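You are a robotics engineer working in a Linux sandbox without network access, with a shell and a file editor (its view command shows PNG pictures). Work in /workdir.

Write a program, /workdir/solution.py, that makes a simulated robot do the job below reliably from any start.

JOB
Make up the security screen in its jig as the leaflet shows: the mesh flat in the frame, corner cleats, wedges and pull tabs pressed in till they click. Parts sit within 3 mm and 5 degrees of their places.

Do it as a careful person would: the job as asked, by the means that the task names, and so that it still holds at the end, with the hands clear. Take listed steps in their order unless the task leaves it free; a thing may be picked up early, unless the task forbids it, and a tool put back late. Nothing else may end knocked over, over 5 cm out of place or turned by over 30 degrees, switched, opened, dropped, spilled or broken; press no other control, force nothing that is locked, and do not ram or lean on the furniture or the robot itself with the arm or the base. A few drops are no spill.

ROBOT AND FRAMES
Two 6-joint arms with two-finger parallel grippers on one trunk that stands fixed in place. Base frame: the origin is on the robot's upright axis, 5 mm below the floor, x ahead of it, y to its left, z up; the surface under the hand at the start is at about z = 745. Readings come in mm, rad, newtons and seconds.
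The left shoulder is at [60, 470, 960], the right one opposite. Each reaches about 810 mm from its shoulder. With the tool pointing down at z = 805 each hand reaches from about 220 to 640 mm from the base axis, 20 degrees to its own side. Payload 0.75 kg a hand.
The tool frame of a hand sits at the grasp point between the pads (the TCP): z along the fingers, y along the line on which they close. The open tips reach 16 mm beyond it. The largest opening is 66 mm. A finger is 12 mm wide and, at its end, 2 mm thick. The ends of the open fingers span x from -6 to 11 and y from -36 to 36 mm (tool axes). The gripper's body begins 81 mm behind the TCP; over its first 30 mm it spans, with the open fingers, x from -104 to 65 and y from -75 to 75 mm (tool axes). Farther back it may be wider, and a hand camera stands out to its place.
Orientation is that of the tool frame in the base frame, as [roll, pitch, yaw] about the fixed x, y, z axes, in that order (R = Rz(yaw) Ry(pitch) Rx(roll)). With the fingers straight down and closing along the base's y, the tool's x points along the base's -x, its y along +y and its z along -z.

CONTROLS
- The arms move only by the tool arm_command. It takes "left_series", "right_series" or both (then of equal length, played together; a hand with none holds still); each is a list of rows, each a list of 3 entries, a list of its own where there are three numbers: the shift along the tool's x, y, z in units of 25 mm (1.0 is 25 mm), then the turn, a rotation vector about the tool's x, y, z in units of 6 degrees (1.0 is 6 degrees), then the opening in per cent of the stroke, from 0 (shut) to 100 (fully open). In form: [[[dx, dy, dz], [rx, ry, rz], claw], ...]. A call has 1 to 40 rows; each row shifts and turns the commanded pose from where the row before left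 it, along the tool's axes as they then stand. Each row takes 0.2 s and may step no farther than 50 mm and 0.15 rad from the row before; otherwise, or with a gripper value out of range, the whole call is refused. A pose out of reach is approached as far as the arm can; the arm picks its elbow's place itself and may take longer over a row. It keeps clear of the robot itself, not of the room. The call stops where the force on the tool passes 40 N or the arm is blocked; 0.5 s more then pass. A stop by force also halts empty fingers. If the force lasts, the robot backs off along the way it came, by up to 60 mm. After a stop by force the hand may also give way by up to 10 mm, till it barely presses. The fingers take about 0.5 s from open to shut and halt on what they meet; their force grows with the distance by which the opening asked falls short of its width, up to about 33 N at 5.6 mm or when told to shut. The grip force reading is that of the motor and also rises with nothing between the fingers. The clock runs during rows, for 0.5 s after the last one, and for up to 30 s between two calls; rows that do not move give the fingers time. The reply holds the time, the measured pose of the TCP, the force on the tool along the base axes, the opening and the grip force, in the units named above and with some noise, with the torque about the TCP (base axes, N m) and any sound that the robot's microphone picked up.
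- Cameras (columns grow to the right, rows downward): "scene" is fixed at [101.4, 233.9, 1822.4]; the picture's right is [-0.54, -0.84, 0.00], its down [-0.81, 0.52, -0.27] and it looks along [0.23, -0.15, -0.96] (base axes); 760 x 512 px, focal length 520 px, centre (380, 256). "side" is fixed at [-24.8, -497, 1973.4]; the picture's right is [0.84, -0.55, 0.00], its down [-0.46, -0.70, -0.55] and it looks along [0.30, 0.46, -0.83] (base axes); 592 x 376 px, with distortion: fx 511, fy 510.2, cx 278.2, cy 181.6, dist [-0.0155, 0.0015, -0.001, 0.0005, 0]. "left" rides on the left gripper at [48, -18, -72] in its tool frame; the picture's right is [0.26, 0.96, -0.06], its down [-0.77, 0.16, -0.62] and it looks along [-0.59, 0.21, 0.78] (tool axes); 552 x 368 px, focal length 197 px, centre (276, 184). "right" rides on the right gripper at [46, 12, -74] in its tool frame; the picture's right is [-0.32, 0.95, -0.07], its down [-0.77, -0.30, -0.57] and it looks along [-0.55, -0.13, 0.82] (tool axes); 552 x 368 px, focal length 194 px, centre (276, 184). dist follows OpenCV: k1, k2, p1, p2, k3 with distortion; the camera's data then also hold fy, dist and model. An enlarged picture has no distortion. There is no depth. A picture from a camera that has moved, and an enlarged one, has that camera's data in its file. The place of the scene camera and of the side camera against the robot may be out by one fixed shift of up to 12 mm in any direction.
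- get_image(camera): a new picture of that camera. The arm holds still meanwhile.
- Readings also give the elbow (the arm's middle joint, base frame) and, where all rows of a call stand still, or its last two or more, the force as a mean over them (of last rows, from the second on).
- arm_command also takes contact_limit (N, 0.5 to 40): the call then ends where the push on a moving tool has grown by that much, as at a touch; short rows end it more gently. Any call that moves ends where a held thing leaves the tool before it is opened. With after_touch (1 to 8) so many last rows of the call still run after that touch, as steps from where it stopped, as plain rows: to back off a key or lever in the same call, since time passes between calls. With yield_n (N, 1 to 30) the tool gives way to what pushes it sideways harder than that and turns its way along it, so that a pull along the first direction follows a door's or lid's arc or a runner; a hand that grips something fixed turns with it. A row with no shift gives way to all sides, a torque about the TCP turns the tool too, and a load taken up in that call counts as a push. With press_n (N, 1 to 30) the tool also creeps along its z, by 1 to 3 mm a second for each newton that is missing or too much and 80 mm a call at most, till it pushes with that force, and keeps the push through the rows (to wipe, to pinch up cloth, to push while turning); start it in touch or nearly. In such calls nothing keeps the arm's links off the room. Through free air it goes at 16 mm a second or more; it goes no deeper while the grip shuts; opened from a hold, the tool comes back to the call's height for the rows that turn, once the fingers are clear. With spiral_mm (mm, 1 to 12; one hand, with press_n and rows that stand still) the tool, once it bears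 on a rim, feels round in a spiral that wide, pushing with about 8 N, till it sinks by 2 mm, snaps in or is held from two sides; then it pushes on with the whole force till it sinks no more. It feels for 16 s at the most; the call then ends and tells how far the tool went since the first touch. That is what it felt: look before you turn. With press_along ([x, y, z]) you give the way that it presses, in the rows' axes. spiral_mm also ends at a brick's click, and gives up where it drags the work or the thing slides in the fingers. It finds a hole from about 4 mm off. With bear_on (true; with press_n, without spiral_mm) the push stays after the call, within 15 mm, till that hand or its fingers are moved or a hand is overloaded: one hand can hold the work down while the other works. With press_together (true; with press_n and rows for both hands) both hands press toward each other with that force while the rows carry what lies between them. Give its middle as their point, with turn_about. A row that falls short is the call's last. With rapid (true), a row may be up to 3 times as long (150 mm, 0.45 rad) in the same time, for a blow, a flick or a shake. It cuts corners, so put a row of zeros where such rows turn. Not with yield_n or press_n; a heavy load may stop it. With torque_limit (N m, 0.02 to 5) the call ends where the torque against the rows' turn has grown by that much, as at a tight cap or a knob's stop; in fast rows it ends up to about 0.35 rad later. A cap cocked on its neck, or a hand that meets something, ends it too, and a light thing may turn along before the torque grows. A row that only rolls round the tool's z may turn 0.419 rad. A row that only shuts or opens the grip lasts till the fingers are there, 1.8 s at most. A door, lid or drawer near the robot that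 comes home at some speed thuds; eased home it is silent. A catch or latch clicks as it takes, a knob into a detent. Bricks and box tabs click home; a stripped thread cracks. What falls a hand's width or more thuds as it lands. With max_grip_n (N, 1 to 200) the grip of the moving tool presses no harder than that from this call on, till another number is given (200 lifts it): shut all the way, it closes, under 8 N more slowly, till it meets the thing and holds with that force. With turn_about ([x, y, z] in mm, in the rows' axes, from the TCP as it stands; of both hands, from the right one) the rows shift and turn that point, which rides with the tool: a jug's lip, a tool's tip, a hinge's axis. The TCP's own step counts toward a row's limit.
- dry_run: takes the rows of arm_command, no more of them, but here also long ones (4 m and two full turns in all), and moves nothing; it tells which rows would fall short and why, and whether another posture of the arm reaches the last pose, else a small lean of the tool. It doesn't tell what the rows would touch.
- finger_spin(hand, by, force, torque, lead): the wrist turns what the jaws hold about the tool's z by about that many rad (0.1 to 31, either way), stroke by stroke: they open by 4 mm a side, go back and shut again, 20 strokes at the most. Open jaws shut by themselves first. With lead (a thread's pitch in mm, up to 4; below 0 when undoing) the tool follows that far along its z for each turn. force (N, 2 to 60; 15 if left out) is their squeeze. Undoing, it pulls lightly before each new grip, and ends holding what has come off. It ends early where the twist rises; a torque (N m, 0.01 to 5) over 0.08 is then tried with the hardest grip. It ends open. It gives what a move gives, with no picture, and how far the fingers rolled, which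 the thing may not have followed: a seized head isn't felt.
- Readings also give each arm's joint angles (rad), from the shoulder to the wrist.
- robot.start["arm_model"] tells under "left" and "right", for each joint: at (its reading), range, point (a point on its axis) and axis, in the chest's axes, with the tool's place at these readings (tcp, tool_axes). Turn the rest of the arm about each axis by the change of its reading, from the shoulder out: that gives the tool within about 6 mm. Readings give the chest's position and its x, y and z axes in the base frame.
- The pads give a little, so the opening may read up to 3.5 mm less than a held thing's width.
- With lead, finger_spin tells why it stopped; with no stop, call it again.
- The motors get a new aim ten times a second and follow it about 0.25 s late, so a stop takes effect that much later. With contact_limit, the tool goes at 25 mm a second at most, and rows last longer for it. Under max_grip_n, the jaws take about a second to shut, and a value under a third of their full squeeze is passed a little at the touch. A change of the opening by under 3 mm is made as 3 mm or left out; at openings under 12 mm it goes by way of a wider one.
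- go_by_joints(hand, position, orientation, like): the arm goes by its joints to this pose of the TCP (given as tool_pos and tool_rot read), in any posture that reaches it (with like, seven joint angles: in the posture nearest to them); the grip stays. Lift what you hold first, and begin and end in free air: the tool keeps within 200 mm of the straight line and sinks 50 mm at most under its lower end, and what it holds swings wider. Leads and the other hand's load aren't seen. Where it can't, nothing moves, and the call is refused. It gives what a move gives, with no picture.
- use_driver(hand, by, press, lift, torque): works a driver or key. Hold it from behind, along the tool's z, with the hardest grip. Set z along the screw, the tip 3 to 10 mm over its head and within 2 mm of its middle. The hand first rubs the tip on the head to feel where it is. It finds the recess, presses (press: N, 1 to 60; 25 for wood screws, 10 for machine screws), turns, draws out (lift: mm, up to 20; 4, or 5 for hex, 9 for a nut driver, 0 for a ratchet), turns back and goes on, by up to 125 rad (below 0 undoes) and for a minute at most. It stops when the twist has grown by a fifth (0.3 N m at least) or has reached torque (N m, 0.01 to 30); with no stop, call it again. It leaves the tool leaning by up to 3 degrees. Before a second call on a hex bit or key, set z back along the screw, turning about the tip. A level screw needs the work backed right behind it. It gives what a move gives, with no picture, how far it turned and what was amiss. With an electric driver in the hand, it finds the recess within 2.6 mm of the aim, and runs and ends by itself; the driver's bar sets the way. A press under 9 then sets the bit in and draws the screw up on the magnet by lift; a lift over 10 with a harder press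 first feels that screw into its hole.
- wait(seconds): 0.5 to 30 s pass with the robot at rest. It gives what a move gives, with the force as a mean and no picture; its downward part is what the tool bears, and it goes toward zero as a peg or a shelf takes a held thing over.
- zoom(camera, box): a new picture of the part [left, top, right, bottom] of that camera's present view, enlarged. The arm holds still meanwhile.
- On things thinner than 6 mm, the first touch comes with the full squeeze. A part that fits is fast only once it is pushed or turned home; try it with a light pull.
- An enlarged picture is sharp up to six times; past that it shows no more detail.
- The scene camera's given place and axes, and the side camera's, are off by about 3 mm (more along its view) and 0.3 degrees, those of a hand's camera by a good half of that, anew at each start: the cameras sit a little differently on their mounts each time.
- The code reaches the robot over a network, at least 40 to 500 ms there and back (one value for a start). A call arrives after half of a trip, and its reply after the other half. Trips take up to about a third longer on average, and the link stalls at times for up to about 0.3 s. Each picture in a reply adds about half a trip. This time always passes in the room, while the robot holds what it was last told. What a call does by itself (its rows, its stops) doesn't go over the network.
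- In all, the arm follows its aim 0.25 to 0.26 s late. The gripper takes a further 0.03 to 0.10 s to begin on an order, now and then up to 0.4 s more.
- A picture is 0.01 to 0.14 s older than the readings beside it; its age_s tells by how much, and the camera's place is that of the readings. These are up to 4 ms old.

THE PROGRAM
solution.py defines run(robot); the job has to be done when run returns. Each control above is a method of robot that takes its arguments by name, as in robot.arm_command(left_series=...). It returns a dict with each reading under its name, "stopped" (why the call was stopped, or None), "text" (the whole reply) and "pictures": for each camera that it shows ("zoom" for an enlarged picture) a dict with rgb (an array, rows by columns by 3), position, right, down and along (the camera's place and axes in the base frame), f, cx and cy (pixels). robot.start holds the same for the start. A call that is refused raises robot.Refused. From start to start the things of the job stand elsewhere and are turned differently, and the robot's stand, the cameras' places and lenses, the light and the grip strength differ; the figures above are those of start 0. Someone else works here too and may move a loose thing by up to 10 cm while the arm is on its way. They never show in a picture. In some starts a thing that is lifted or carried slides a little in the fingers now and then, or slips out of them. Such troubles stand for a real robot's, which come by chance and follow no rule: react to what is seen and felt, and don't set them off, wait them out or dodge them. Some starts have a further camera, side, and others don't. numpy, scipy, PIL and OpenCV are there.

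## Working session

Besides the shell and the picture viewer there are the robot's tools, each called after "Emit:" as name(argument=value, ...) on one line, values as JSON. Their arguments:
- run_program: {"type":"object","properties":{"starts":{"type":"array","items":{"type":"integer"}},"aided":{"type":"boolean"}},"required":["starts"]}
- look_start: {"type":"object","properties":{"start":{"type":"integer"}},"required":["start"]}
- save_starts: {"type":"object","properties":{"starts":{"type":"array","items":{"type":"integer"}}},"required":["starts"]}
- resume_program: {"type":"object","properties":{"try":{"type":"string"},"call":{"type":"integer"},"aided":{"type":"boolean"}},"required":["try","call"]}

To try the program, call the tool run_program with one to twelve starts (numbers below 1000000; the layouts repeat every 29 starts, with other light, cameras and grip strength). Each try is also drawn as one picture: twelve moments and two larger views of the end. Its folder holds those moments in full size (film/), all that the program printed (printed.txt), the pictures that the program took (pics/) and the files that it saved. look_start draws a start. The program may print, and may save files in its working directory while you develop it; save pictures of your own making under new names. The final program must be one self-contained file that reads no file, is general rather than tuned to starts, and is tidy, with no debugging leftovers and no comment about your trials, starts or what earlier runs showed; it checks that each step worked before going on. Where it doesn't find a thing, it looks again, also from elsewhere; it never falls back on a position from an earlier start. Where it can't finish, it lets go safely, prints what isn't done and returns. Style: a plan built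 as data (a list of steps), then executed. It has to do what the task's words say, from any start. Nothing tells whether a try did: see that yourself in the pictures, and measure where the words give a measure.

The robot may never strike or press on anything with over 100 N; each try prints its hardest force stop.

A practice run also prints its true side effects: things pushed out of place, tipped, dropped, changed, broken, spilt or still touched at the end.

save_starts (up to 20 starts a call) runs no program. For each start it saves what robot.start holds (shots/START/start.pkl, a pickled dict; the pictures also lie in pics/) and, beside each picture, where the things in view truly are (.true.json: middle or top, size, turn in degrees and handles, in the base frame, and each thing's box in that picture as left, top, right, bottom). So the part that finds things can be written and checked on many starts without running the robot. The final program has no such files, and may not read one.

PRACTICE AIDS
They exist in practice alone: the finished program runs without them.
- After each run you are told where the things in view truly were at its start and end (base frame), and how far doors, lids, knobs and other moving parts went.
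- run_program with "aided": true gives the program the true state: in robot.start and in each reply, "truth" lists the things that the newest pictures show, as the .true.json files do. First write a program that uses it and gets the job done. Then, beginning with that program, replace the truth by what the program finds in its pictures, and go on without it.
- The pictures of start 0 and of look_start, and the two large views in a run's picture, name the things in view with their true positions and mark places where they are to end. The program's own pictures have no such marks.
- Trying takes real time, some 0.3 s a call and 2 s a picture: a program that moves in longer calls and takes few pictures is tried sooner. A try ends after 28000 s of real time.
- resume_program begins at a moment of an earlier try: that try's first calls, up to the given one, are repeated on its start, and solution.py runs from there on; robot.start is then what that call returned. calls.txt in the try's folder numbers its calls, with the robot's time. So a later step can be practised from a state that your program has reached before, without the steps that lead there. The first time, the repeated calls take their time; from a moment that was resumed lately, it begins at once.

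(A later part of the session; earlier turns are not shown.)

```bash
cd /workdir && du -sh runs/* | tail -20 && wc -l src/*.py dev/*.py tools/*.py && cat src/a_geom.py src/b_shape.py
```

```text
37M	runs/008_start1
36M	runs/008_start10
38M	runs/008_start11
36M	runs/008_start12
36M	runs/008_start14
36M	runs/008_start3
37M	runs/008_start4
52M	runs/008_start5
53M	runs/008_start7
37M	runs/008_start8
37M	runs/008_start9
6.0M	runs/009_start0
6.0M	runs/010_start0
53M	runs/011_start0
8.2M	runs/012_start0
8.3M	runs/012_start1
8.1M	runs/012_start3
40M	runs/013_start0
829M	runs/014_start0
71M	runs/014_start1
    85 src/a_geom.py
   199 src/b_shape.py
   234 src/c_match.py
   293 src/d_bench.py
   105 src/e_kin.py
   141 src/f_arm.py
   169 src/g_plan.py
   165 src/h_work.py
    36 dev/dbg.py
    80 dev/dims.py
    26 dev/dims_bar.py
    57 dev/dims_fing.py
    23 dev/dims_jig.py
    53 dev/dims_rest.py
    38 dev/env.py
    45 dev/lib0.py
    93 dev/old_shape.py
    21 dev/rec.py
    26 dev/t_cal.py
    17 dev/t_hand.py
    16 dev/t_plan.py
    18 dev/t_survey.py
    35 dev/x1.py
    19 dev/x2.py
    22 dev/x3.py
     4 tools/build.py
    25 tools/common.py
    15 tools/mont.py
    16 tools/show.py
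  2076 total
"""Makes up the small security screen in its jig, in the order of the leaflet.

Every part has a solid model.  The scene camera finds the jig and the loose parts; the hand cameras
match the same models' edges to steer the fingers onto a part and the held part into its seat.
Lengths are in mm, angles in rad, poses are 4 x 4 matrices.
"""
import contextlib
import copy
import functools
import itertools
from collections import namedtuple

import cv2
import numpy as np
from scipy.spatial.transform import Rotation

DEG = np.pi / 180
X, Y, Z = np.eye(3)
SHOULDERS = {'left': np.array([60.0, 470.0, 960.0]), 'right': np.array([60.0, -470.0, 960.0])}


class Trouble(Exception):
    """Something did not work out as it should."""


# ---------------------------------------------------------------- poses

def unit(v):
    return v / np.maximum(np.linalg.norm(v, axis=-1, keepdims=True), 1e-12)


def shift(x, y=None, z=None):
    pose = np.eye(4)
    pose[:3, 3] = x if y is None else (x, y, z)
    return pose


def turn(vector, about=None):
    """The turn by a rotation vector about a point."""
    pose = np.eye(4)
    pose[:3, :3] = cv2.Rodrigues(np.asarray(vector, float))[0]
    if about is not None:
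        pose[:3, 3] = about - pose[:3, :3] @ about
    return pose


def inv(pose):
    back = np.eye(4)
    back[:3, :3] = pose[:3, :3].T
    back[:3, 3] = -pose[:3, :3].T @ pose[:3, 3]
    return back


def apply(pose, points):
    return np.asarray(points, float) @ pose[:3, :3].T + pose[:3, 3]


def rotvec(pose):
    return Rotation.from_matrix(pose[:3, :3]).as_rotvec()


def twisted(pose, twist, about=None):
    """The pose shifted by twist[:3] and turned by twist[3:] about a point (its origin by default)."""
    return shift(twist[:3]) @ turn(twist[3:], pose[:3, 3] if about is None else about) @ pose


def twist_between(start, end, about=None):
    about = start[:3, 3] if about is None else about
    motion = end @ inv(start)
    return np.r_[apply(motion, about) - about, rotvec(motion)]


def apart(first, second, points):
    """How far the points of a body move, at most, along each axis between two of its poses."""
    return np.abs(apply(first, points) - apply(second, points)).max(0)


def heading(pose):
    return np.arctan2(pose[1, 0], pose[0, 0])


def wrap(angle):
    return (angle + np.pi) % (2 * np.pi) - np.pi


# ---------------------------------------------------------------- solid models

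# A solid is a convex body through rings of equally many points; its edges may be rounded.
Solid = namedtuple('Solid', 'rings colour rounding', defaults=(0.0,))
Body = namedtuple('Body', 'shape pose')

GREY, YELLOW, BROWN, GREEN = (120, 120, 118), (215, 180, 105), (190, 140, 80), (48, 92, 60)
WHITE, DARK, STEEL, BLACK = (225, 222, 210), (58, 58, 56), (66, 66, 62), (44, 44, 44)


def block(xs, ys, zs, colour, rounding=0.0, top=None, foot=None):
    """A box; top and foot give the width and height of a chamfer there."""
    (x0, x1), (y0, y1), (z0, z1) = sorted(xs), sorted(ys), zs
    levels = [(z0, foot[0]), (z0 + foot[1], 0)] if foot else [(z0, 0)]
    levels += [(z1 - top[1], 0), (z1, top[0])] if top else [(z1, 0)]
    return Solid([[(x0 + d, y0 + d, z), (x1 - d, y0 + d, z), (x1 - d, y1 - d, z), (x0 + d, y1 - d, z)]
                  for z, d in levels], colour, rounding)


def faces_and_edges(rings):
    """The planes of a convex solid, and its edges with the normals of the two faces beside each."""
    count, sides = rings.shape[:2]
    following = np.roll(rings, -1, 1)
    walls = np.cross(following[1:] - rings[:-1], rings[1:] - following[:-1]).reshape(-1, 3)
    lids = [np.cross(ring[1] - ring[0], ring[2] - ring[0]) for ring in (rings[0], rings[-1])]
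    anchors = np.vstack([rings[:-1].reshape(-1, 3), rings[0, 0], rings[-1, 0]])
    normals = unit(np.vstack([walls, lids]))
    normals *= np.sign(((anchors - rings.mean((0, 1))) * normals).sum(1))[:, None]
    edges = []
    for level, i in itertools.product(range(count), range(sides)):
        below = (level - 1) * sides + i if level else -2
        above = level * sides + i if level < count - 1 else -1
        edges.append((rings[level, i], following[level, i], normals[below], normals[above]))
        if level < count - 1:
            beside = level * sides + (i - 1) % sides
            edges.append((rings[level, i], rings[level + 1, i], normals[beside], normals[above]))
    return np.c_[normals, (normals * anchors).sum(1)], edges


class Shape:
    """A union of solids, with points sampled along their edges."""
    SPACING = 1.2

    def __init__(self, solids, scale=1.0):
        planes, rows, corners = [], [], []
        for solid in solids:
            rings = np.array(solid.rings, float) * scale
            faces, edges = faces_and_edges(rings)
            planes.append(faces)
            corners.append(rings.reshape(-1, 3))
            for a, b, first, second in edges:
                count = max(1, round(np.linalg.norm(b - a) / self.SPACING))
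                points = a + np.outer((np.arange(count) + 0.5) / count, b - a)
                rows.append(np.c_[points, np.tile(np.r_[unit(b - a), first, second, solid.rounding], (count, 1))])
        most = max(len(faces) for faces in planes)
        planes = np.array([faces[np.arange(most) % len(faces)] for faces in planes])
        self.normals, self.offsets = planes[..., :3], planes[..., 3]
        self.colours = np.array([solid.colour for solid in solids], float)
        self.lows, self.highs = (np.array([pick(c, axis=0) for c in corners]) for pick in (np.min, np.max))
        self.corners = np.vstack(corners)
        self.low, self.high = self.corners.min(0), self.corners.max(0)
        self.middle = (self.low + self.high) / 2
        self.radius = np.linalg.norm(self.high - self.low) / 2
        rows = np.vstack(rows)
        self.points, self.tangents, self.first, self.second = np.split(rows[:, :12], 4, axis=1)
        self.rounding = rows[:, 12]
        self.rank = np.arange(len(rows)) * 0.6180339887 % 1
        self.probes = np.vstack([self.corners, self.points[self.rank < 0.2]])

    def distance(self, points, within=30.0):
        """About how far the points lie outside the shape, up to a limit; below zero inside."""
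        result = np.full(len(points), within)
        near = np.flatnonzero(((points > self.low - within) & (points < self.high + within)).all(1))
        if len(near):
            heights = (points[near] @ self.normals.reshape(-1, 3).T).reshape(-1, *self.offsets.shape)
            result[near] = np.minimum((heights - self.offsets).max(2).min(1), within)
        return result

    def cast(self, eye, rays):
        """For the rays that hit the shape: their numbers, lengths, and the normals and colours they meet."""
        rays = np.where(np.abs(rays) < 1e-9, 1e-9, rays)

        def passes(low, high, directions):
            a, b = (low - eye) / directions, (high - eye) / directions
            return np.maximum(np.minimum(a, b).max(-1), 0) <= np.maximum(a, b).min(-1)

        near = np.flatnonzero(passes(self.low, self.high, rays))
        ray, solid = np.nonzero(passes(self.lows, self.highs, rays[near, None]))
        ray = near[ray]
        rate = np.einsum('nkj,nj->nk', self.normals[solid], rays[ray])
        rate = np.where(np.abs(rate) < 1e-12, 1e-12, rate)
        crossing = (self.offsets - self.normals @ eye)[solid] / rate
        entries = np.where(rate < 0, crossing, -np.inf)
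        length = entries.max(1)
        hits = np.flatnonzero((length > 0) & (length < np.where(rate > 0, crossing, np.inf).min(1)))
        hits = hits[np.argsort(length[hits])]
        hits = hits[np.unique(ray[hits], return_index=True)[1]]
        return ray[hits], length[hits], self.normals[solid[hits], entries[hits].argmax(1)], self.colours[solid[hits]]


def gap(body, others, within=30.0):
    """About how far a body is from the nearest of the others, up to a limit."""
    least = within
    for other in others:
        motion = inv(other.pose) @ body.pose
        spacing = np.linalg.norm(apply(motion, body.shape.middle) - other.shape.middle)
        if spacing < body.shape.radius + other.shape.radius + within:
            least = min(least, other.shape.distance(apply(motion, body.shape.probes), within).min(),
                        body.shape.distance(apply(inv(motion), other.shape.probes), within).min())
    return least


SIDES = (1, -1)
QUARTERS = tuple(itertools.product(SIDES, SIDES))
FRAME_LONG, FRAME_SHORT = 120.0, 90.0
BAR_WIDTH, BAR_HEIGHT, BAR_FLOOR, BAR_LEDGE = 36.0, 14.0, 6.0, 11.4
PLATE, REST_HEIGHT, BOARD_FLOOR, WIRE_PITCH = 12.0, 26.5, 9.0, 3.0


def jig_solids():
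    """Origin in the middle of the plate's top, x along the long bars."""
    solids = [block((-140, 140), (-110, 110), (-PLATE, 0), YELLOW, 1.5)]
    stops = (((120.4, 134.4), (44.4, 104.4)), ((74.4, 122.4), (90.4, 104.4)), ((58, 83.6), (28, 53.6)))
    for (a, b), (xs, ys) in itertools.product(QUARTERS, stops):
        solids.append(block(np.multiply(a, xs), np.multiply(b, ys), (0, 6.8), BROWN, top=(2, 3)))
    return solids


def bar_solids(half, pocket):
    """Origin under the middle of the outer wall, y inward."""
    steps = (0, 2.4, 14.8, 20.9, 27.3, 29.3, BAR_WIDTH)
    heights = (BAR_HEIGHT, BAR_FLOOR, BAR_HEIGHT, BAR_FLOOR, BAR_HEIGHT, BAR_LEDGE)
    solids = [Solid([[(end * (half - 0.35 - y), y, z) for y, z in ((a, 0), (b, 0), (b, h), (a, h))]
                     for end in SIDES], GREEN) for a, b, h in zip(steps, steps[1:], heights)]
    ribs = [block((end * 13.3, end * 19), (2.4, 14.8), (BAR_FLOOR, BAR_HEIGHT), GREEN) for end in SIDES]
    return solids + ribs * pocket


def cleat_solids():
    """Origin under the outer corner, the legs along x and y."""
    head, plug = ((0.3, 48.3), (0.3, 15.2)), ((2.7, 47.3), (2.7, 14.5))
    return ([block(*head[::way], (7.8, 15.6), WHITE, 1.0) for way in SIDES]
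            + [block(*plug[::way], (0, 7.8), WHITE, foot=(1.2, 1.8)) for way in SIDES])


def wedge_solids(half, tongue):
    """Origin under the middle of the tongue, x along it."""
    return [block((-half, half), (-8, 8), (7, 15), DARK, 1.5),
            block((-tongue, tongue), (-3, 3), (0, 7), DARK, foot=(1.1, 1.4))]


def tab_solids():
    """Origin under the middle of the plug, x along it."""
    return [block((-13, 13), (-5.8, 5.8), (0, 7.8), DARK, foot=(1.2, 1.8)),
            block((-16, 16), (-6.7, 6.7), (7.8, 12), DARK, 0.9),
            block((-13, 13), (-3.5, 3.5), (12, 28.6), DARK, 2.0)]


def mesh_solids():
    return [block((-90, 90), (-60, 60), (0, 2), STEEL)]


def rest_solids():
    """The room that the rest takes up under the mesh, however it is turned."""
    ring = [(62, -26), (62, 26), (38, 50), (-38, 50), (-62, 26), (-62, -26), (-38, -50), (38, -50)]
    return [Solid([[(x, y, z) for x, y in ring] for z in (0, REST_HEIGHT - 3)], BROWN)]


def board_solids():
    """Origin under the middle of the wedge board, x along its four grooves."""
    walls = (-78, -66.3, -59.7, -24.3, -17.7, 17.7, 24.3, 59.7, 66.3, 78)
    return ([block((-70, 70), (-78, 78), (0, BOARD_FLOOR), YELLOW)]
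            + [block((-70, 70), ys, (BOARD_FLOOR, 16), YELLOW) for ys in zip(walls[::2], walls[1::2])])


TIP = np.array([3.4, 0.0, 15.4])
FINGER_SECTIONS = ((15.4, -1.3, 8.6, -0.1, 0.7), (-30, -16.3, 17.9, 3.6, 20.5), (-62, -30, 26, 5, 36))


@functools.lru_cache(maxsize=200)
def finger_shape(opening, sections=FINGER_SECTIONS):
    """Both fingers in the tool frame."""
    solids = []
    for side in SIDES:
        rings = [[(x, side * (opening / 2 + y), z) for x, y in ((x0, y0), (x1, y0), (x1, y1), (x0, y1))]
                 for z, x0, x1, y0, y1 in sections]
        solids += [Solid(pair, BLACK) for pair in zip(rings, rings[1:])]
    return Shape(solids)


GRIPPER = Shape([block((-104, 65), (-75, 75), (-111, -81), BLACK), block((-60, 60), (-60, 60), (-230, -111), BLACK),
                 block((28, 68), (-42, 42), (-81, -60), BLACK)])


def leaflet_solids():
    """Origin under the middle of the lower edge; it leans back along y."""
    return [Solid([[(x, 0, 0), (x, 155, 270), (x, 220, 0)] for x in (-225, 225)], WHITE)]
```

```bash
cd /workdir && cat src/c_match.py src/d_bench.py
```

```text
# ---------------------------------------------------------------- matching models to pictures

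Edges = namedtuple('Edges', 'points normals contrast weight blur')
Match = namedtuple('Match', 'motion information score share count')


class View:
    """A picture with the pose of its camera (x right, y down, z along the view)."""

    def __init__(self, picture, pose=None):
        self.rgb = np.asarray(picture['rgb'], np.float32)
        self.focal = picture['f']
        self.centre = np.array([picture['cx'], picture['cy']]) - 0.5
        self.size = np.array(self.rgb.shape[1::-1])
        self.told = shift(np.array(picture['position'], float))
        u, _, v = np.linalg.svd(np.array([picture[axis] for axis in ('right', 'down', 'along')], float).T)
        self.told[:3, :3] = u @ v
        self.pose = self.told if pose is None else pose
        self.smooth = cv2.GaussianBlur(self.rgb, (0, 0), 0.6)

    def project(self, points):
        """Pixels and depths of the points."""
        local = (np.asarray(points, float) - self.pose[:3, 3]) @ self.pose[:3, :3]
        return self.centre + self.focal * local[..., :2] / np.maximum(local[..., 2:], 1e-3), local[..., 2]

    def rays(self, pixels):
        """Directions through the pixels, each of unit depth."""
        flat = (np.asarray(pixels, float) - self.centre) / self.focal
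        return flat @ self.pose[:3, :2].T + self.pose[:3, 2]

    def shows(self, pixels, margin=4):
        return ((pixels > margin) & (pixels < self.size - 1 - margin)).all(-1)

    def woven(self, point):
        """A copy in which wire mesh near the point shows as a plain dark sheet, unlike its shadow."""
        size = int(WIRE_PITCH * self.focal / self.project(point)[1] / 2) * 2 + 3
        tone = np.log(self.smooth.mean(2) + 20)
        wires, gaps = (cv2.morphologyEx(tone, way, np.ones((size, size))) for way in (cv2.MORPH_OPEN, cv2.MORPH_CLOSE))
        weave = (gaps - wires) ** 2
        view = copy.copy(self)
        view.smooth = np.dstack([130 - 80 * weave / (weave + (0.04 + 2 * np.sqrt(np.percentile(weave, 25))) ** 2)] * 3)
        return view


def sample(image, pixels):
    pixels = pixels.astype(np.float32)
    return cv2.remap(image, pixels[..., 0], pixels[..., 1], cv2.INTER_LINEAR, borderMode=cv2.BORDER_REPLICATE)


def first_hits(view, pixels, bodies, floor):
    """Depth, point, normal and colour of what the models show at the pixels; the table is the backdrop."""
    eye, rays = view.pose[:3, 3], view.rays(pixels)
    depth = (floor - eye[2]) / np.minimum(rays[:, 2], -1e-3)
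    normals, colours = np.tile(Z, (len(rays), 1)), np.tile(np.array(GREY, float), (len(rays), 1))
    nearest = np.full(len(rays), np.inf)
    for shape, pose in bodies:
        hit, length, normal, colour = shape.cast(apply(inv(pose), eye), rays @ pose[:3, :3])
        nearer = length < nearest[hit]
        hit = hit[nearer]
        nearest[hit], normals[hit], colours[hit] = length[nearer], normal[nearer] @ pose[:3, :3].T, colour[nearer]
    return nearest, eye + rays * np.where(np.isfinite(nearest), nearest, depth)[:, None], normals, colours


def visible_edges(view, bodies, others, most=700):
    """Points on those edges of the bodies that should show in the view, with the contrast to expect."""
    eye, found = view.pose[:3, 3], []
    for shape, pose in bodies:
        points, tangents = apply(pose, shape.points), shape.tangents @ pose[:3, :3].T
        pixels, depth = view.project(points)
        run = view.project(points + Shape.SPACING * tangents)[0] - pixels
        rank = shape.rank / np.maximum(np.linalg.norm(run, axis=1), 1e-6)
        use = view.shows(pixels) & (depth > 20) & (rank < 0.3)
        found.append((points[use], tangents[use], pixels[use], depth[use], unit(run[use]), rank[use],
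                      shape.first[use] @ pose[:3, :3].T, shape.second[use] @ pose[:3, :3].T, shape.rounding[use]))
    found = [np.concatenate(column) for column in zip(*found)]
    facing = np.array([((eye - found[0]) * normals).sum(1) > 0 for normals in found[6:8]])
    use = np.flatnonzero(facing.any(0))
    use = use[np.argsort(found[5][use])[:3 * most]]
    points, tangents, pixels, depth, run, _, first, second, rounding = (column[use] for column in found)
    outline = ~facing.all(0)[use]
    across = run[:, ::-1] * (-1, 1)

    beside = np.vstack([pixels - 1.1 * across, pixels + 1.1 * across])
    hits = first_hits(view, beside, [*bodies, *others], points[:, 2].min(initial=eye[2]) - 1)
    depths, spots, normals, colours = (np.array(np.split(column, 2)) for column in hits)
    own = np.abs(((points - spots) * normals).sum(2)) < 0.1
    tones = np.log(colours * (0.65 + 0.35 * normals[..., 2:]) + 20)
    contrast = tones[1] - tones[0]
    strength = np.linalg.norm(contrast, axis=1)
    seen = (own | (depths > depth)).all(0) & ((strength > 0.02) | ~own.all(0) | (normals[0] != normals[1]).any(1))

    skin = unit(np.cross(points - eye, tangents))
    skin = np.where(outline[:, None], skin * np.sign((skin * (first + second)).sum(1))[:, None], unit(first + second))
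    points = points + rounding[:, None] * (skin - first - second)
    blur = np.hypot(1, np.where(outline, 0.1, 0.6) * rounding * view.focal / depth)
    sure = (strength > 0.45) & (colours[0] != colours[1]).any(1)
    use = np.flatnonzero(seen)[:most]
    return Edges(points[use], across[use], (unit(contrast) * sure[:, None])[use],
                 np.where(sure, 1.0, np.clip(strength, 0.25, 0.6))[use], blur[use])


def edge_rates(view, edges, pivot):
    """How far each edge point moves across its edge, in pixels, for each component of a twist."""
    pixels, depth = view.project(edges.points)
    slope = np.c_[edges.normals * view.focal, -(edges.normals * (pixels - view.centre)).sum(1)] / depth[:, None]
    slope = slope @ view.pose[:3, :3].T
    return np.c_[slope, np.cross(edges.points - pivot, slope)]


def edge_evidence(steps, contrast, half):
    """How much the steps of log colour look like the expected edges, from 0 to 1."""
    size = np.where(contrast.any(-1), np.maximum((steps * contrast).sum(-1), 0) / 2, np.linalg.norm(steps, axis=-1))
    return size ** 2 / (size ** 2 + half ** 2)


def edge_peaks(view, edges, reach, count):
    """The likeliest picture edges across each model edge: their offsets in pixels and their evidence."""
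    offsets = np.arange(-reach - 2, reach + 2.01, 0.5)
    lines = view.project(edges.points)[0][:, None] + offsets[:, None] * edges.normals[:, None]
    along = edges.normals[:, None, ::-1] * (-1, 1)
    profile = sum(sample(view.smooth, lines + k * along) for k in (-2.4, -1.2, 0, 1.2, 2.4)) / 5
    slope = np.linalg.norm(profile[:, 4:-2] - profile[:, 2:-4], axis=2)
    before, here, after = slope[:, :-2], slope[:, 1:-1], slope[:, 2:]
    tones = np.log(profile + 20)
    evidence = edge_evidence(tones[:, 7:-1] - tones[:, 1:-7], edges.contrast[:, None], 0.12)
    evidence *= (here >= before) & (here > after)
    places = offsets[4:-4] + np.clip(0.25 * (before - after) / np.minimum(before - 2 * here + after, -1e-6), -1, 1)
    best = np.argsort(-evidence, axis=1)[:, :count]
    return np.take_along_axis(places, best, 1), np.take_along_axis(evidence, best, 1)


def draws(covariance, count):
    """Twists spread by the covariance; the first is zero."""
    values, axes = np.linalg.eigh(covariance)
    noise = np.random.default_rng(count).standard_normal((count, 6))
    noise[0] = 0
    return noise * np.sqrt(np.maximum(values, 0)) @ axes.T


def distinct(twists, scores, rates, spacing, count):
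    """The best twists that move the edges differently from each other."""
    metric, kept = rates.T @ rates / len(rates), []
    twists = twists[np.argsort(-scores)]
    while len(twists) and len(kept) < count:
        kept.append(twists[0])
        gaps = twists - twists[0]
        twists = twists[((gaps @ metric) * gaps).sum(1) > spacing ** 2]
    return kept


def rough_twists(view, edges, pivot, doubt, count):
    """Searches widely, on a blurred picture, for twists that lay the model's edges near edges."""
    rates = edge_rates(view, edges, pivot)
    edges = Edges(*(column[:220] for column in edges))
    tones = np.log(view.smooth + 20)
    stiffness = np.linalg.inv(doubt)

    def scores(twists, blur):
        image = cv2.GaussianBlur(tones, (0, 0), blur)
        turns = Rotation.from_rotvec(twists[:, 3:]).as_matrix()
        pixels = view.project((edges.points - pivot) @ turns.transpose(0, 2, 1) + (pivot + twists[:, None, :3]))[0]
        steps = sample(image, pixels + 1.5 * blur * edges.normals) - sample(image, pixels - 1.5 * blur * edges.normals)
        fit = edge_evidence(steps, edges.contrast.astype(np.float32), 0.25) @ edges.weight / edges.weight.sum()
        return fit - 0.004 * ((twists @ stiffness) * twists).sum(1)

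    twists = 1.2 * draws(doubt, 2500)
    for blur, keep in ((4.0, 24), (2.5, 16)):
        best = distinct(twists, scores(twists, blur), rates, 1.5 * blur, keep)
        local = np.linalg.inv(stiffness + rates.T @ rates / len(rates) / (0.6 * blur) ** 2)
        twists = (np.array(best)[:, None] + draws(local, 60)).reshape(-1, 6)
    return distinct(twists, scores(twists, 2.0), rates, 6.0, count)


def settle(rates, peaks, edges, stiffness, pull, twists, windows):
    """Moves each twist to where the model's edges lie on peaks; gives the best, its fit and information."""
    places, evidence = (column.astype(np.float32) for column in peaks)
    products = (rates[:, :, None] * rates[:, None]).reshape(-1, 36)
    for window in windows:
        width = (window * edges.blur).astype(np.float32)
        moved = (twists @ rates.T).astype(np.float32)
        bond = evidence / (1 + ((places - moved[..., None]) / width[:, None]) ** 2) ** 2
        choice = bond.argmax(2)
        aims = places[np.arange(len(places)), choice]
        bond = np.take_along_axis(bond, choice[..., None], 2)[..., 0] * edges.weight
        weights = bond / width ** 2
        information = (weights @ products).reshape(-1, 6, 6)
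        twists = np.linalg.solve(information + stiffness, ((weights * aims) @ rates + stiffness @ pull)[..., None])[..., 0]
    best = np.argmax(bond.sum(1) - 0.7 * (((twists - pull) @ stiffness) * (twists - pull)).sum(1))
    return twists[best], bond[best].sum(), information[best]


def match(sights, bodies, pivot, doubt):
    """The rigid motion of the bodies that fits the pictures best.

    sights are pairs of a view and the other bodies in it; doubt is the covariance of a twist about the pivot.
    """
    stiffness = np.linalg.inv(doubt)
    nothing = Match(np.eye(4), np.zeros((6, 6)), -np.inf, 0.0, 0.0)

    def refined(motion, reach, starts, windows):
        moved = [Body(shape, motion @ pose) for shape, pose in bodies]
        about = apply(motion, pivot)
        traced = [(view, visible_edges(view, moved, others)) for view, others in sights]
        traced = [(view, edges) for view, edges in traced if len(edges.points) > 5]
        if not traced:
            return nothing
        rates = np.vstack([edge_rates(view, edges, about) for view, edges in traced])
        peaks = [np.vstack(column) for column in zip(*(edge_peaks(*pair, reach, 2 + reach // 4) for pair in traced))]
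        edges = Edges(*(np.concatenate(column) for column in zip(*(edges for _, edges in traced))))
        local = np.linalg.inv(stiffness + rates.T @ rates / len(rates) / (reach / 5) ** 2)
        pull = -twist_between(np.eye(4), motion, pivot)
        twist, fit, information = settle(rates, peaks, edges, stiffness, pull, draws(local, starts), windows)
        total = edges.weight.sum()
        score = fit - 0.3 * total - 0.7 * (twist - pull) @ stiffness @ (twist - pull)
        return Match(twisted(motion, twist, about), information, score, fit / total, fit)

    view, others = sights[0]
    edges = visible_edges(view, bodies, others)
    if len(edges.points) <= 5:
        return nothing
    rates = edge_rates(view, edges, pivot)
    spread = np.sqrt(((rates @ doubt) * rates).sum(1).mean())
    twists = rough_twists(view, edges, pivot, doubt, 3) if spread > 4 else [np.zeros(6)]
    trials = [refined(twisted(np.eye(4), twist, pivot), 12, 40, (4, 3, 2.5, 2, 1.5, 1.5)) for twist in twists]
    trials = [refined(trial.motion, 6, 8, (2.5, 2, 1.5, 1.5)) for trial in sorted(trials, key=lambda t: -t.score)[:2]]
    return refined(max(trials, key=lambda trial: trial.score).motion, 4, 1, (1.5, 1.3, 1.3, 1.3))


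def doubt_of(shifts, turns, axes=np.eye(3)):
    """The covariance of a twist from its deviations, in mm and degrees, along the given axes."""
    frame = np.kron(np.eye(2), axes[:3, :3])
    return frame @ np.diag(np.r_[np.ones(3) * shifts, np.ones(3) * turns * DEG] ** 2) @ frame.T


# ---------------------------------------------------------------- what lies on the bench

# faces: the ways a part can lie, the usual ones first; tint: the weights of log colour that make it stand out.
Kind = namedtuple('Kind', 'name shape outline count symmetric tint faces rare_faces')
YELLOWISH, GREENISH, LIGHT, DIM = (1.0, 0.3, -0.9), (-1.3, 1.4, -0.25), (0.3, 0.3, 0.3), (-0.35, -0.2, -0.05)
TABLE_HEIGHT = 742.0
HALF_TURN = turn(np.pi * Z)


def rolled(*angles):
    return [turn(angle * DEG * X) for angle in angles]


def trapezium(length, width, mitre=0.0):
    x, y = length / 2, width / 2
    return np.array([(-x, -y), (x, -y), (x - mitre, y), (mitre - x, y), (-x, -y)])


def part_kinds(scale):
    """The kinds of loose things, the large ones first."""
    angle = np.array([(-24, -24), (24, -24), (24, -9), (-9, -9), (-9, 24), (-24, 24), (-24, -24)])
    flat, toppled, anyhow = (rolled(0), []), (rolled(0), rolled(180, 90)), (rolled(0, 49, 90, 180), [])
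    rows = (('board', board_solids(), trapezium(140, 156), 1, True, YELLOWISH, *flat),
            ('mesh', mesh_solids(), trapezium(178, 118), 1, True, DIM, *flat),
            ('long bar', bar_solids(FRAME_LONG, False), trapezium(239, 36, 36), 2, False, GREENISH, *toppled),
            ('short bar', bar_solids(FRAME_SHORT, True), trapezium(179, 36, 36), 2, False, GREENISH, *toppled),
            ('long wedge', wedge_solids(103.5, 92), trapezium(207, 16), 2, True, DIM, *anyhow),
            ('short wedge', wedge_solids(57, 56.4), trapezium(114, 16), 2, True, DIM, *anyhow),
            ('cleat', cleat_solids(), angle, 4, False, LIGHT, *toppled),
            ('tab', tab_solids(), trapezium(28, 28), 2, True, DIM, rolled(90, 0), []))
    return {name: Kind(name, Shape(solids, scale), outline * scale, *rest) for name, solids, outline, *rest in rows}


class Thing:
    """A loose thing, with the covariance of its pose about its middle."""

    def __init__(self, kind, pose, doubt):
        self.kind, self.pose, self.doubt, self.seat = kind, pose, doubt, None

    @property
    def body(self):
        return Body(self.kind.shape, self.pose)

    @property
    def middle(self):
        return apply(self.pose, self.kind.shape.middle)


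def lying(shape, face, x, y, yaw, floor):
    """The pose of a shape that lies on the given face, with its middle above (x, y)."""
    pose = turn(yaw * Z) @ face @ shift(-shape.middle)
    return shift(x, y, floor - apply(pose, shape.corners)[:, 2].min()) @ pose


class Plan:
    """The scene picture as seen from straight above, for finding outlines."""
    STEP, CORNER, SIZE = 2.5, np.array([100.0, -800.0]), (340, 640)

    def __init__(self, view):
        self.view, self.height = view, TABLE_HEIGHT + 10
        places = np.moveaxis(np.indices(self.SIZE), 0, -1) * self.STEP + self.CORNER
        pixels = view.project(np.dstack([places, np.full(self.SIZE, self.height)]))[0]
        self.tones = cv2.GaussianBlur(np.log(sample(view.rgb, pixels) + 20), (0, 0), 0.9)
        middle = (np.abs(places - (450, 0)) < (150, 500)).all(2) & view.shows(pixels)
        self.tones -= np.median(self.tones[middle], axis=0)
        in_reach = np.min([np.linalg.norm(places - point[:2], axis=2) for point in SHOULDERS.values()], 0) < 780
        self.places, self.free = places, (view.shows(pixels) & in_reach).astype(np.uint8)

    def lifted(self, place, height):
        """Where a thing that shows at this place of the plan really is, if it is that high."""
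        eye = self.view.pose[:3, 3]
        return eye[:2] + (place - eye[:2]) * (eye[2] - height) / (eye[2] - self.height)

    def is_free(self, place):
        return self.free[tuple(np.round((place - self.CORNER) / self.STEP).astype(int))]

    def shows_at(self, thing, place, yaw):
        """Whether an outline lies where the thing is known to be."""
        ways = 4 if thing.kind.name in ('tab', 'board') else 1 + thing.kind.symmetric
        swing = abs(wrap(ways * (heading(thing.pose) - yaw))) / ways * thing.kind.shape.radius
        gap = np.linalg.norm(self.lifted(place, thing.middle[2]) - thing.middle[:2])
        return max(gap, swing) < (15 if thing.kind.name in ('mesh', 'board') else 6)

    def cover(self, body):
        """Rules out what the body hides."""
        eye, corners = self.view.pose[:3, 3], apply(body.pose, body.shape.corners)
        places = eye[:2] + (corners[:, :2] - eye[:2]) * (eye[2] - self.height) / (eye[2] - corners[:, 2:])
        cells = np.round((places - self.CORNER) / self.STEP)[:, ::-1].astype(np.int32)
        cv2.fillConvexPoly(self.free, cv2.convexHull(cells), 0)

    def outlines(self, corners, tint, count, yaws, where=True):
        """The best (score, place, yaw) at which a line through the corners shows, with the tint to its left."""
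        slope = np.array(np.gradient(np.maximum(self.tones @ np.float32(tint), -0.08)))
        slope /= np.sqrt((slope ** 2).sum(0) + 0.02 ** 2)
        radius = np.linalg.norm(corners, axis=1).max()
        rim = int(radius / self.STEP) + 3
        slope = np.pad(slope, ((0, 0), (rim, rim), (rim, rim)))
        best, angles = np.zeros(self.SIZE, np.float32), np.zeros(self.SIZE)
        for yaw in np.arange(*yaws, 3.5 / radius):
            turned, sides = np.asarray(corners) @ turn(yaw * Z)[:2, :2].T, []
            for a, b in zip(turned, turned[1:]):
                inward = np.float32(unit(b - a)[::-1] * (-1, 1))
                field = inward[0] * slope[0] + inward[1] * slope[1]
                points = np.linspace(a, b, 4 + int(np.linalg.norm(b - a) / 22))[1:-1] - inward
                cells = np.round(points / self.STEP).astype(int) + rim
                sides.append(sum(field[i:i + self.SIZE[0], j:j + self.SIZE[1]] for i, j in cells) / len(cells))
            score = 0.6 * sum(sides) / len(sides) + 0.4 * np.minimum.reduce(sides)
            angles[score > best] = yaw
            best = np.maximum(best, score)
        best, found = best * self.free * where, []
        for _ in range(count):
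            cell = np.unravel_index(best.argmax(), self.SIZE)
            found.append((best[cell], self.places[cell], angles[cell]))
            best[np.linalg.norm(self.places - self.places[cell], axis=2) < 15] = 0
        return found


class Bench:
    """The jig and the things around it, as the scene camera shows them."""

    def __init__(self, robot):
        self.robot = robot
        self.things, self.fixtures = [], {}
        self.overview = self.scale = self.kinds = self.footprints = None

    @property
    def jig(self):
        return self.fixtures['jig'].pose

    def bodies(self, *but):
        return [*self.fixtures.values(), *(thing.body for thing in self.things if thing not in but)]

    def of_kind(self, name):
        return [thing for thing in self.things if thing.kind.name == name]

    def look(self):
        self.overview = View(self.robot.get_image(camera='scene')['pictures']['scene'])
        return Plan(self.overview)

    def close_up(self, point, radius):
        view = self.overview
        pixel, depth = view.project(point)
        half = view.size * np.clip(view.focal * (radius + 15) / depth / view.size[1], 1 / 12, 1 / 2)
        pixel = np.clip(pixel, half, view.size - half)
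        box = np.clip(np.r_[pixel - half, pixel + half], 0, np.tile(view.size, 2))
        return View(self.robot.zoom(camera='scene', box=box.tolist())['pictures']['zoom'])

    def find_jig(self):
        """Finds the jig, whose apparent size gives the size of all parts, and the leaflet behind it."""
        plan, trials = self.look(), []
        for scale in (0.94, 0.98, 1.02, 1.06):
            trials.append((*plan.outlines(trapezium(280, 220) * scale, YELLOWISH, 1, (0, np.pi))[0], scale))
        _, place, yaw, scale = max(trials, key=lambda trial: trial[0])
        pose = shift(*place, TABLE_HEIGHT + PLATE * scale) @ turn((yaw - np.pi) * Z)
        view = self.close_up(pose[:3, 3], 185)
        eye = view.pose[:3, 3]
        for size in (5.0, 1.0):
            ray = np.r_[unit(pose[:3, 3] - eye), 0, 0, 0] * 5 * size
            doubt = doubt_of(size, (0.02, 0.02, 0.3 * size)) + np.outer(ray, ray)
            found = match([(view, [])], [Body(Shape(jig_solids(), scale), pose)], pose[:3, 3], doubt)
            pose = found.motion @ pose
            ratio = (eye[2] - TABLE_HEIGHT) / (eye[2] - pose[2, 3] + PLATE * scale)
            pose[:3, 3], scale = eye + ratio * (pose[:3, 3] - eye), scale * ratio
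        if found.share < 0.35:
            raise Trouble('the jig is not to be seen')
        self.scale, self.kinds = scale, part_kinds(scale)
        self.fixtures['jig'] = Body(Shape(jig_solids(), scale), pose)

        behind = (plan.places - pose[:2, 3]) @ pose[:2, :2]
        where = (np.abs(behind[..., 0]) < 250) & (behind[..., 1] > 110) & (behind[..., 1] < 330)
        lower_edge = [(x, 0) for x in (-215, -100, 0, 100, 215)]
        score, place, yaw = plan.outlines(lower_edge, LIGHT, 1, (-120 * DEG, -60 * DEG), where)[0]
        if score > 0.2:
            self.fixtures['leaflet'] = Body(Shape(leaflet_solids()), shift(*place, TABLE_HEIGHT) @ turn(yaw * Z))

    def floor_under(self, points, *but):
        """The height of the known surface under each point."""
        eye = np.r_[np.mean(points, 0)[:2], 1e5]
        rays, heights = np.c_[points[:, :2], np.full(len(points), TABLE_HEIGHT)] - eye, np.full(len(points), TABLE_HEIGHT)
        for shape, pose in self.bodies(*but):
            hit, length = shape.cast(apply(inv(pose), eye), rays @ pose[:3, :3])[:2]
            heights[hit] = np.maximum(heights[hit], eye[2] + length * rays[hit, 2])
        return heights

    def free_places(self, thing, face):
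        """Poses in which the thing could lie on the table where things have lain, and how crowded they are."""
        def cells(points):
            return np.round((points[..., :2] - Plan.CORNER) / Plan.STEP).astype(np.int32)

        taken, worktop = np.zeros((2, *Plan.SIZE), np.uint8)
        cv2.fillConvexPoly(worktop, cv2.convexHull(cells(self.footprints)[:, ::-1]), 1)
        for shape, pose in self.bodies(thing):
            cv2.fillConvexPoly(taken, cv2.convexHull(cells(apply(pose, shape.corners))[:, ::-1]), 1)
        room = cv2.distanceTransform(1 - taken, cv2.DIST_L2, 3) * Plan.STEP * worktop
        shape, middles = thing.kind.shape, np.argwhere(room[::6, ::6] > 12) * 6 * Plan.STEP + Plan.CORNER
        poses = np.array([lying(shape, face, 0, 0, yaw * DEG, TABLE_HEIGHT) for yaw in range(0, 360, 10)])
        poses = (np.array([shift(x, y, 0) for x, y in middles]).reshape(-1, 1, 4, 4) @ poses).reshape(-1, 4, 4)
        outline = shape.points[np.argsort(shape.rank)[:60]] @ poses[:, :3, :3].transpose(0, 2, 1) + poses[:, None, :3, 3]
        least = room[tuple(np.clip(cells(outline), 0, np.subtract(Plan.SIZE, 1)).T)].min(0)
        detour = np.linalg.norm(poses[:, :2, 3] - self.jig[:2, 3], axis=1) / 1500
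        return poses[least > 10], (detour + np.maximum(1 - least / 40, 0) ** 2 * 2)[least > 10]

    def support(self, kind, face, place, yaw):
        """The height of what a thing at this place would lie on, and whether it would lie level."""
        shape = kind.shape
        if kind.name == 'board':
            return TABLE_HEIGHT, True
        if kind.name == 'mesh' and 'rest' not in self.fixtures:
            return TABLE_HEIGHT + REST_HEIGHT, True
        floors = self.floor_under(apply(lying(shape, face, *place, yaw, 0), shape.points[shape.rank < 0.1]))
        low, floor = np.percentile(floors, (20, 75))
        for board in self.of_kind('board'):
            parallel = abs(wrap(4 * (yaw - heading(board.pose)))) < 4 * 8 * DEG
            on_it = np.abs(apply(inv(board.pose), np.r_[place, 0])[:2]).max() < 80 * self.scale
            if 'wedge' in kind.name and parallel and on_it and face[2, 2] > 0.99:
                return TABLE_HEIGHT + BOARD_FLOOR * self.scale, True
        return floor, floor - low < 1

    def examine(self, plan, kind, place, yaw, faces):
        """Takes a closer look at an outline; gives the share of edges that fit, and the thing."""
        shape, trials, view = kind.shape, [], None
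        for face in faces:
            floor, level = self.support(kind, face, place, yaw)
            lean = 1.0 if level else 4.0
            x, y = plan.lifted(place, floor + 0.7 * np.ptp(apply(face, shape.corners)[:, 2]))
            if not view:
                view = self.close_up([x, y, floor], shape.radius)
                view = view.woven([x, y, floor]) if kind.name == 'mesh' else view
            ways = 4 if shape.radius < 45 or kind.name == 'board' else 2
            for way in range(ways // 2 if kind.symmetric and abs(face[2, 2]) > 0.99 else ways):
                pose = lying(shape, face, x, y, yaw + way * 2 * np.pi / ways, floor)
                axes = turn(heading(pose) * Z)
                roll = 4.0 if kind.name == 'tab' else 0.5 * lean ** 2
                slack = 9.0 if kind.name in ('mesh', 'board') else 4.0
                doubt = doubt_of((slack, slack, 0.2 * lean ** 2), (roll, 0.1 * lean ** 2, 220 / shape.radius), axes)
                found = match([(view, self.bodies())], [Body(shape, pose)], apply(pose, shape.middle), doubt)
                left = doubt_of((1.5 * lean, 1.5 * lean, lean), (2 * roll + 2, lean, 50 / shape.radius), axes)
                usual = 0.15 * found.count * (face is kind.faces[0])
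                trials.append((found.score + usual, found.share, Thing(kind, found.motion @ pose, left)))
            if level and floor > TABLE_HEIGHT + 1 and trials[0][1] > 0.6:
                break
        DEBUG.append((kind.name, place, [(round(a), round(b, 2)) for a, b, _ in trials]))
        return max(trials, key=lambda trial: trial[0])[1:]

    def find(self, plan, kind, before):
        """Adds the things of this kind that the plan shows; those known from before need no closer look."""
        doubtful = []
        for thing in self.of_kind(kind.name):
            plan.cover(thing.body)
        wanted = kind.count - len(self.of_kind(kind.name))
        yaws = (0, np.pi * (2 - kind.symmetric))
        for score, place, yaw in plan.outlines(kind.outline, kind.tint, 14, yaws) if wanted else []:
            if not wanted or score < 0.4 or not plan.is_free(place):
                continue
            same = [thing for thing in before if thing.kind is kind and plan.shows_at(thing, place, yaw)]
            share, thing = (1, same[0]) if same else self.examine(plan, kind, place, yaw, kind.faces)
            if share < 0.45 and score > 0.7 and kind.rare_faces:
                share, thing = self.examine(plan, kind, place, yaw, kind.faces + kind.rare_faces)
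            thing.marks = (score, share)
            if score + share > (1.0 if kind.name == 'board' else 1.3):
                self.things.append(thing)
                wanted -= 1
                if kind.name != 'board':
                    plan.cover(thing.body)
            elif score + share > 1.0:
                doubtful.append((score + share, place, thing))
        for _, place, thing in sorted(doubtful, key=lambda row: -row[0]):
            if wanted and plan.is_free(place):
                self.things.append(thing)
                plan.cover(thing.body)
                wanted -= 1

    def survey(self):
        """Finds all loose things anew."""
        plan, before = self.look(), [thing for thing in self.things if not thing.seat]
        self.things = [thing for thing in self.things if thing.seat]
        if 'leaflet' in self.fixtures:
            plan.cover(self.fixtures['leaflet'])
        for kind in self.kinds.values():
            self.find(plan, kind, before)
        for board in set(self.of_kind('board')) - set(before):
            self.things.remove(board)
            self.things.append(self.examine(plan, board.kind, board.middle[:2], heading(board.pose), rolled(0))[1])
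            self.things[-1].marks = board.marks
        for mesh in self.of_kind('mesh'):
            under = shift(*mesh.middle[:2], TABLE_HEIGHT) @ turn(heading(mesh.pose) * Z)
            self.fixtures.setdefault('rest', Body(Shape(rest_solids()), under))
        if self.footprints is None:
            bodies = [self.fixtures['jig'], *(thing.body for thing in self.things)]
            self.footprints = np.vstack([apply(pose, shape.corners) for shape, pose in bodies])


DEBUG = []
```

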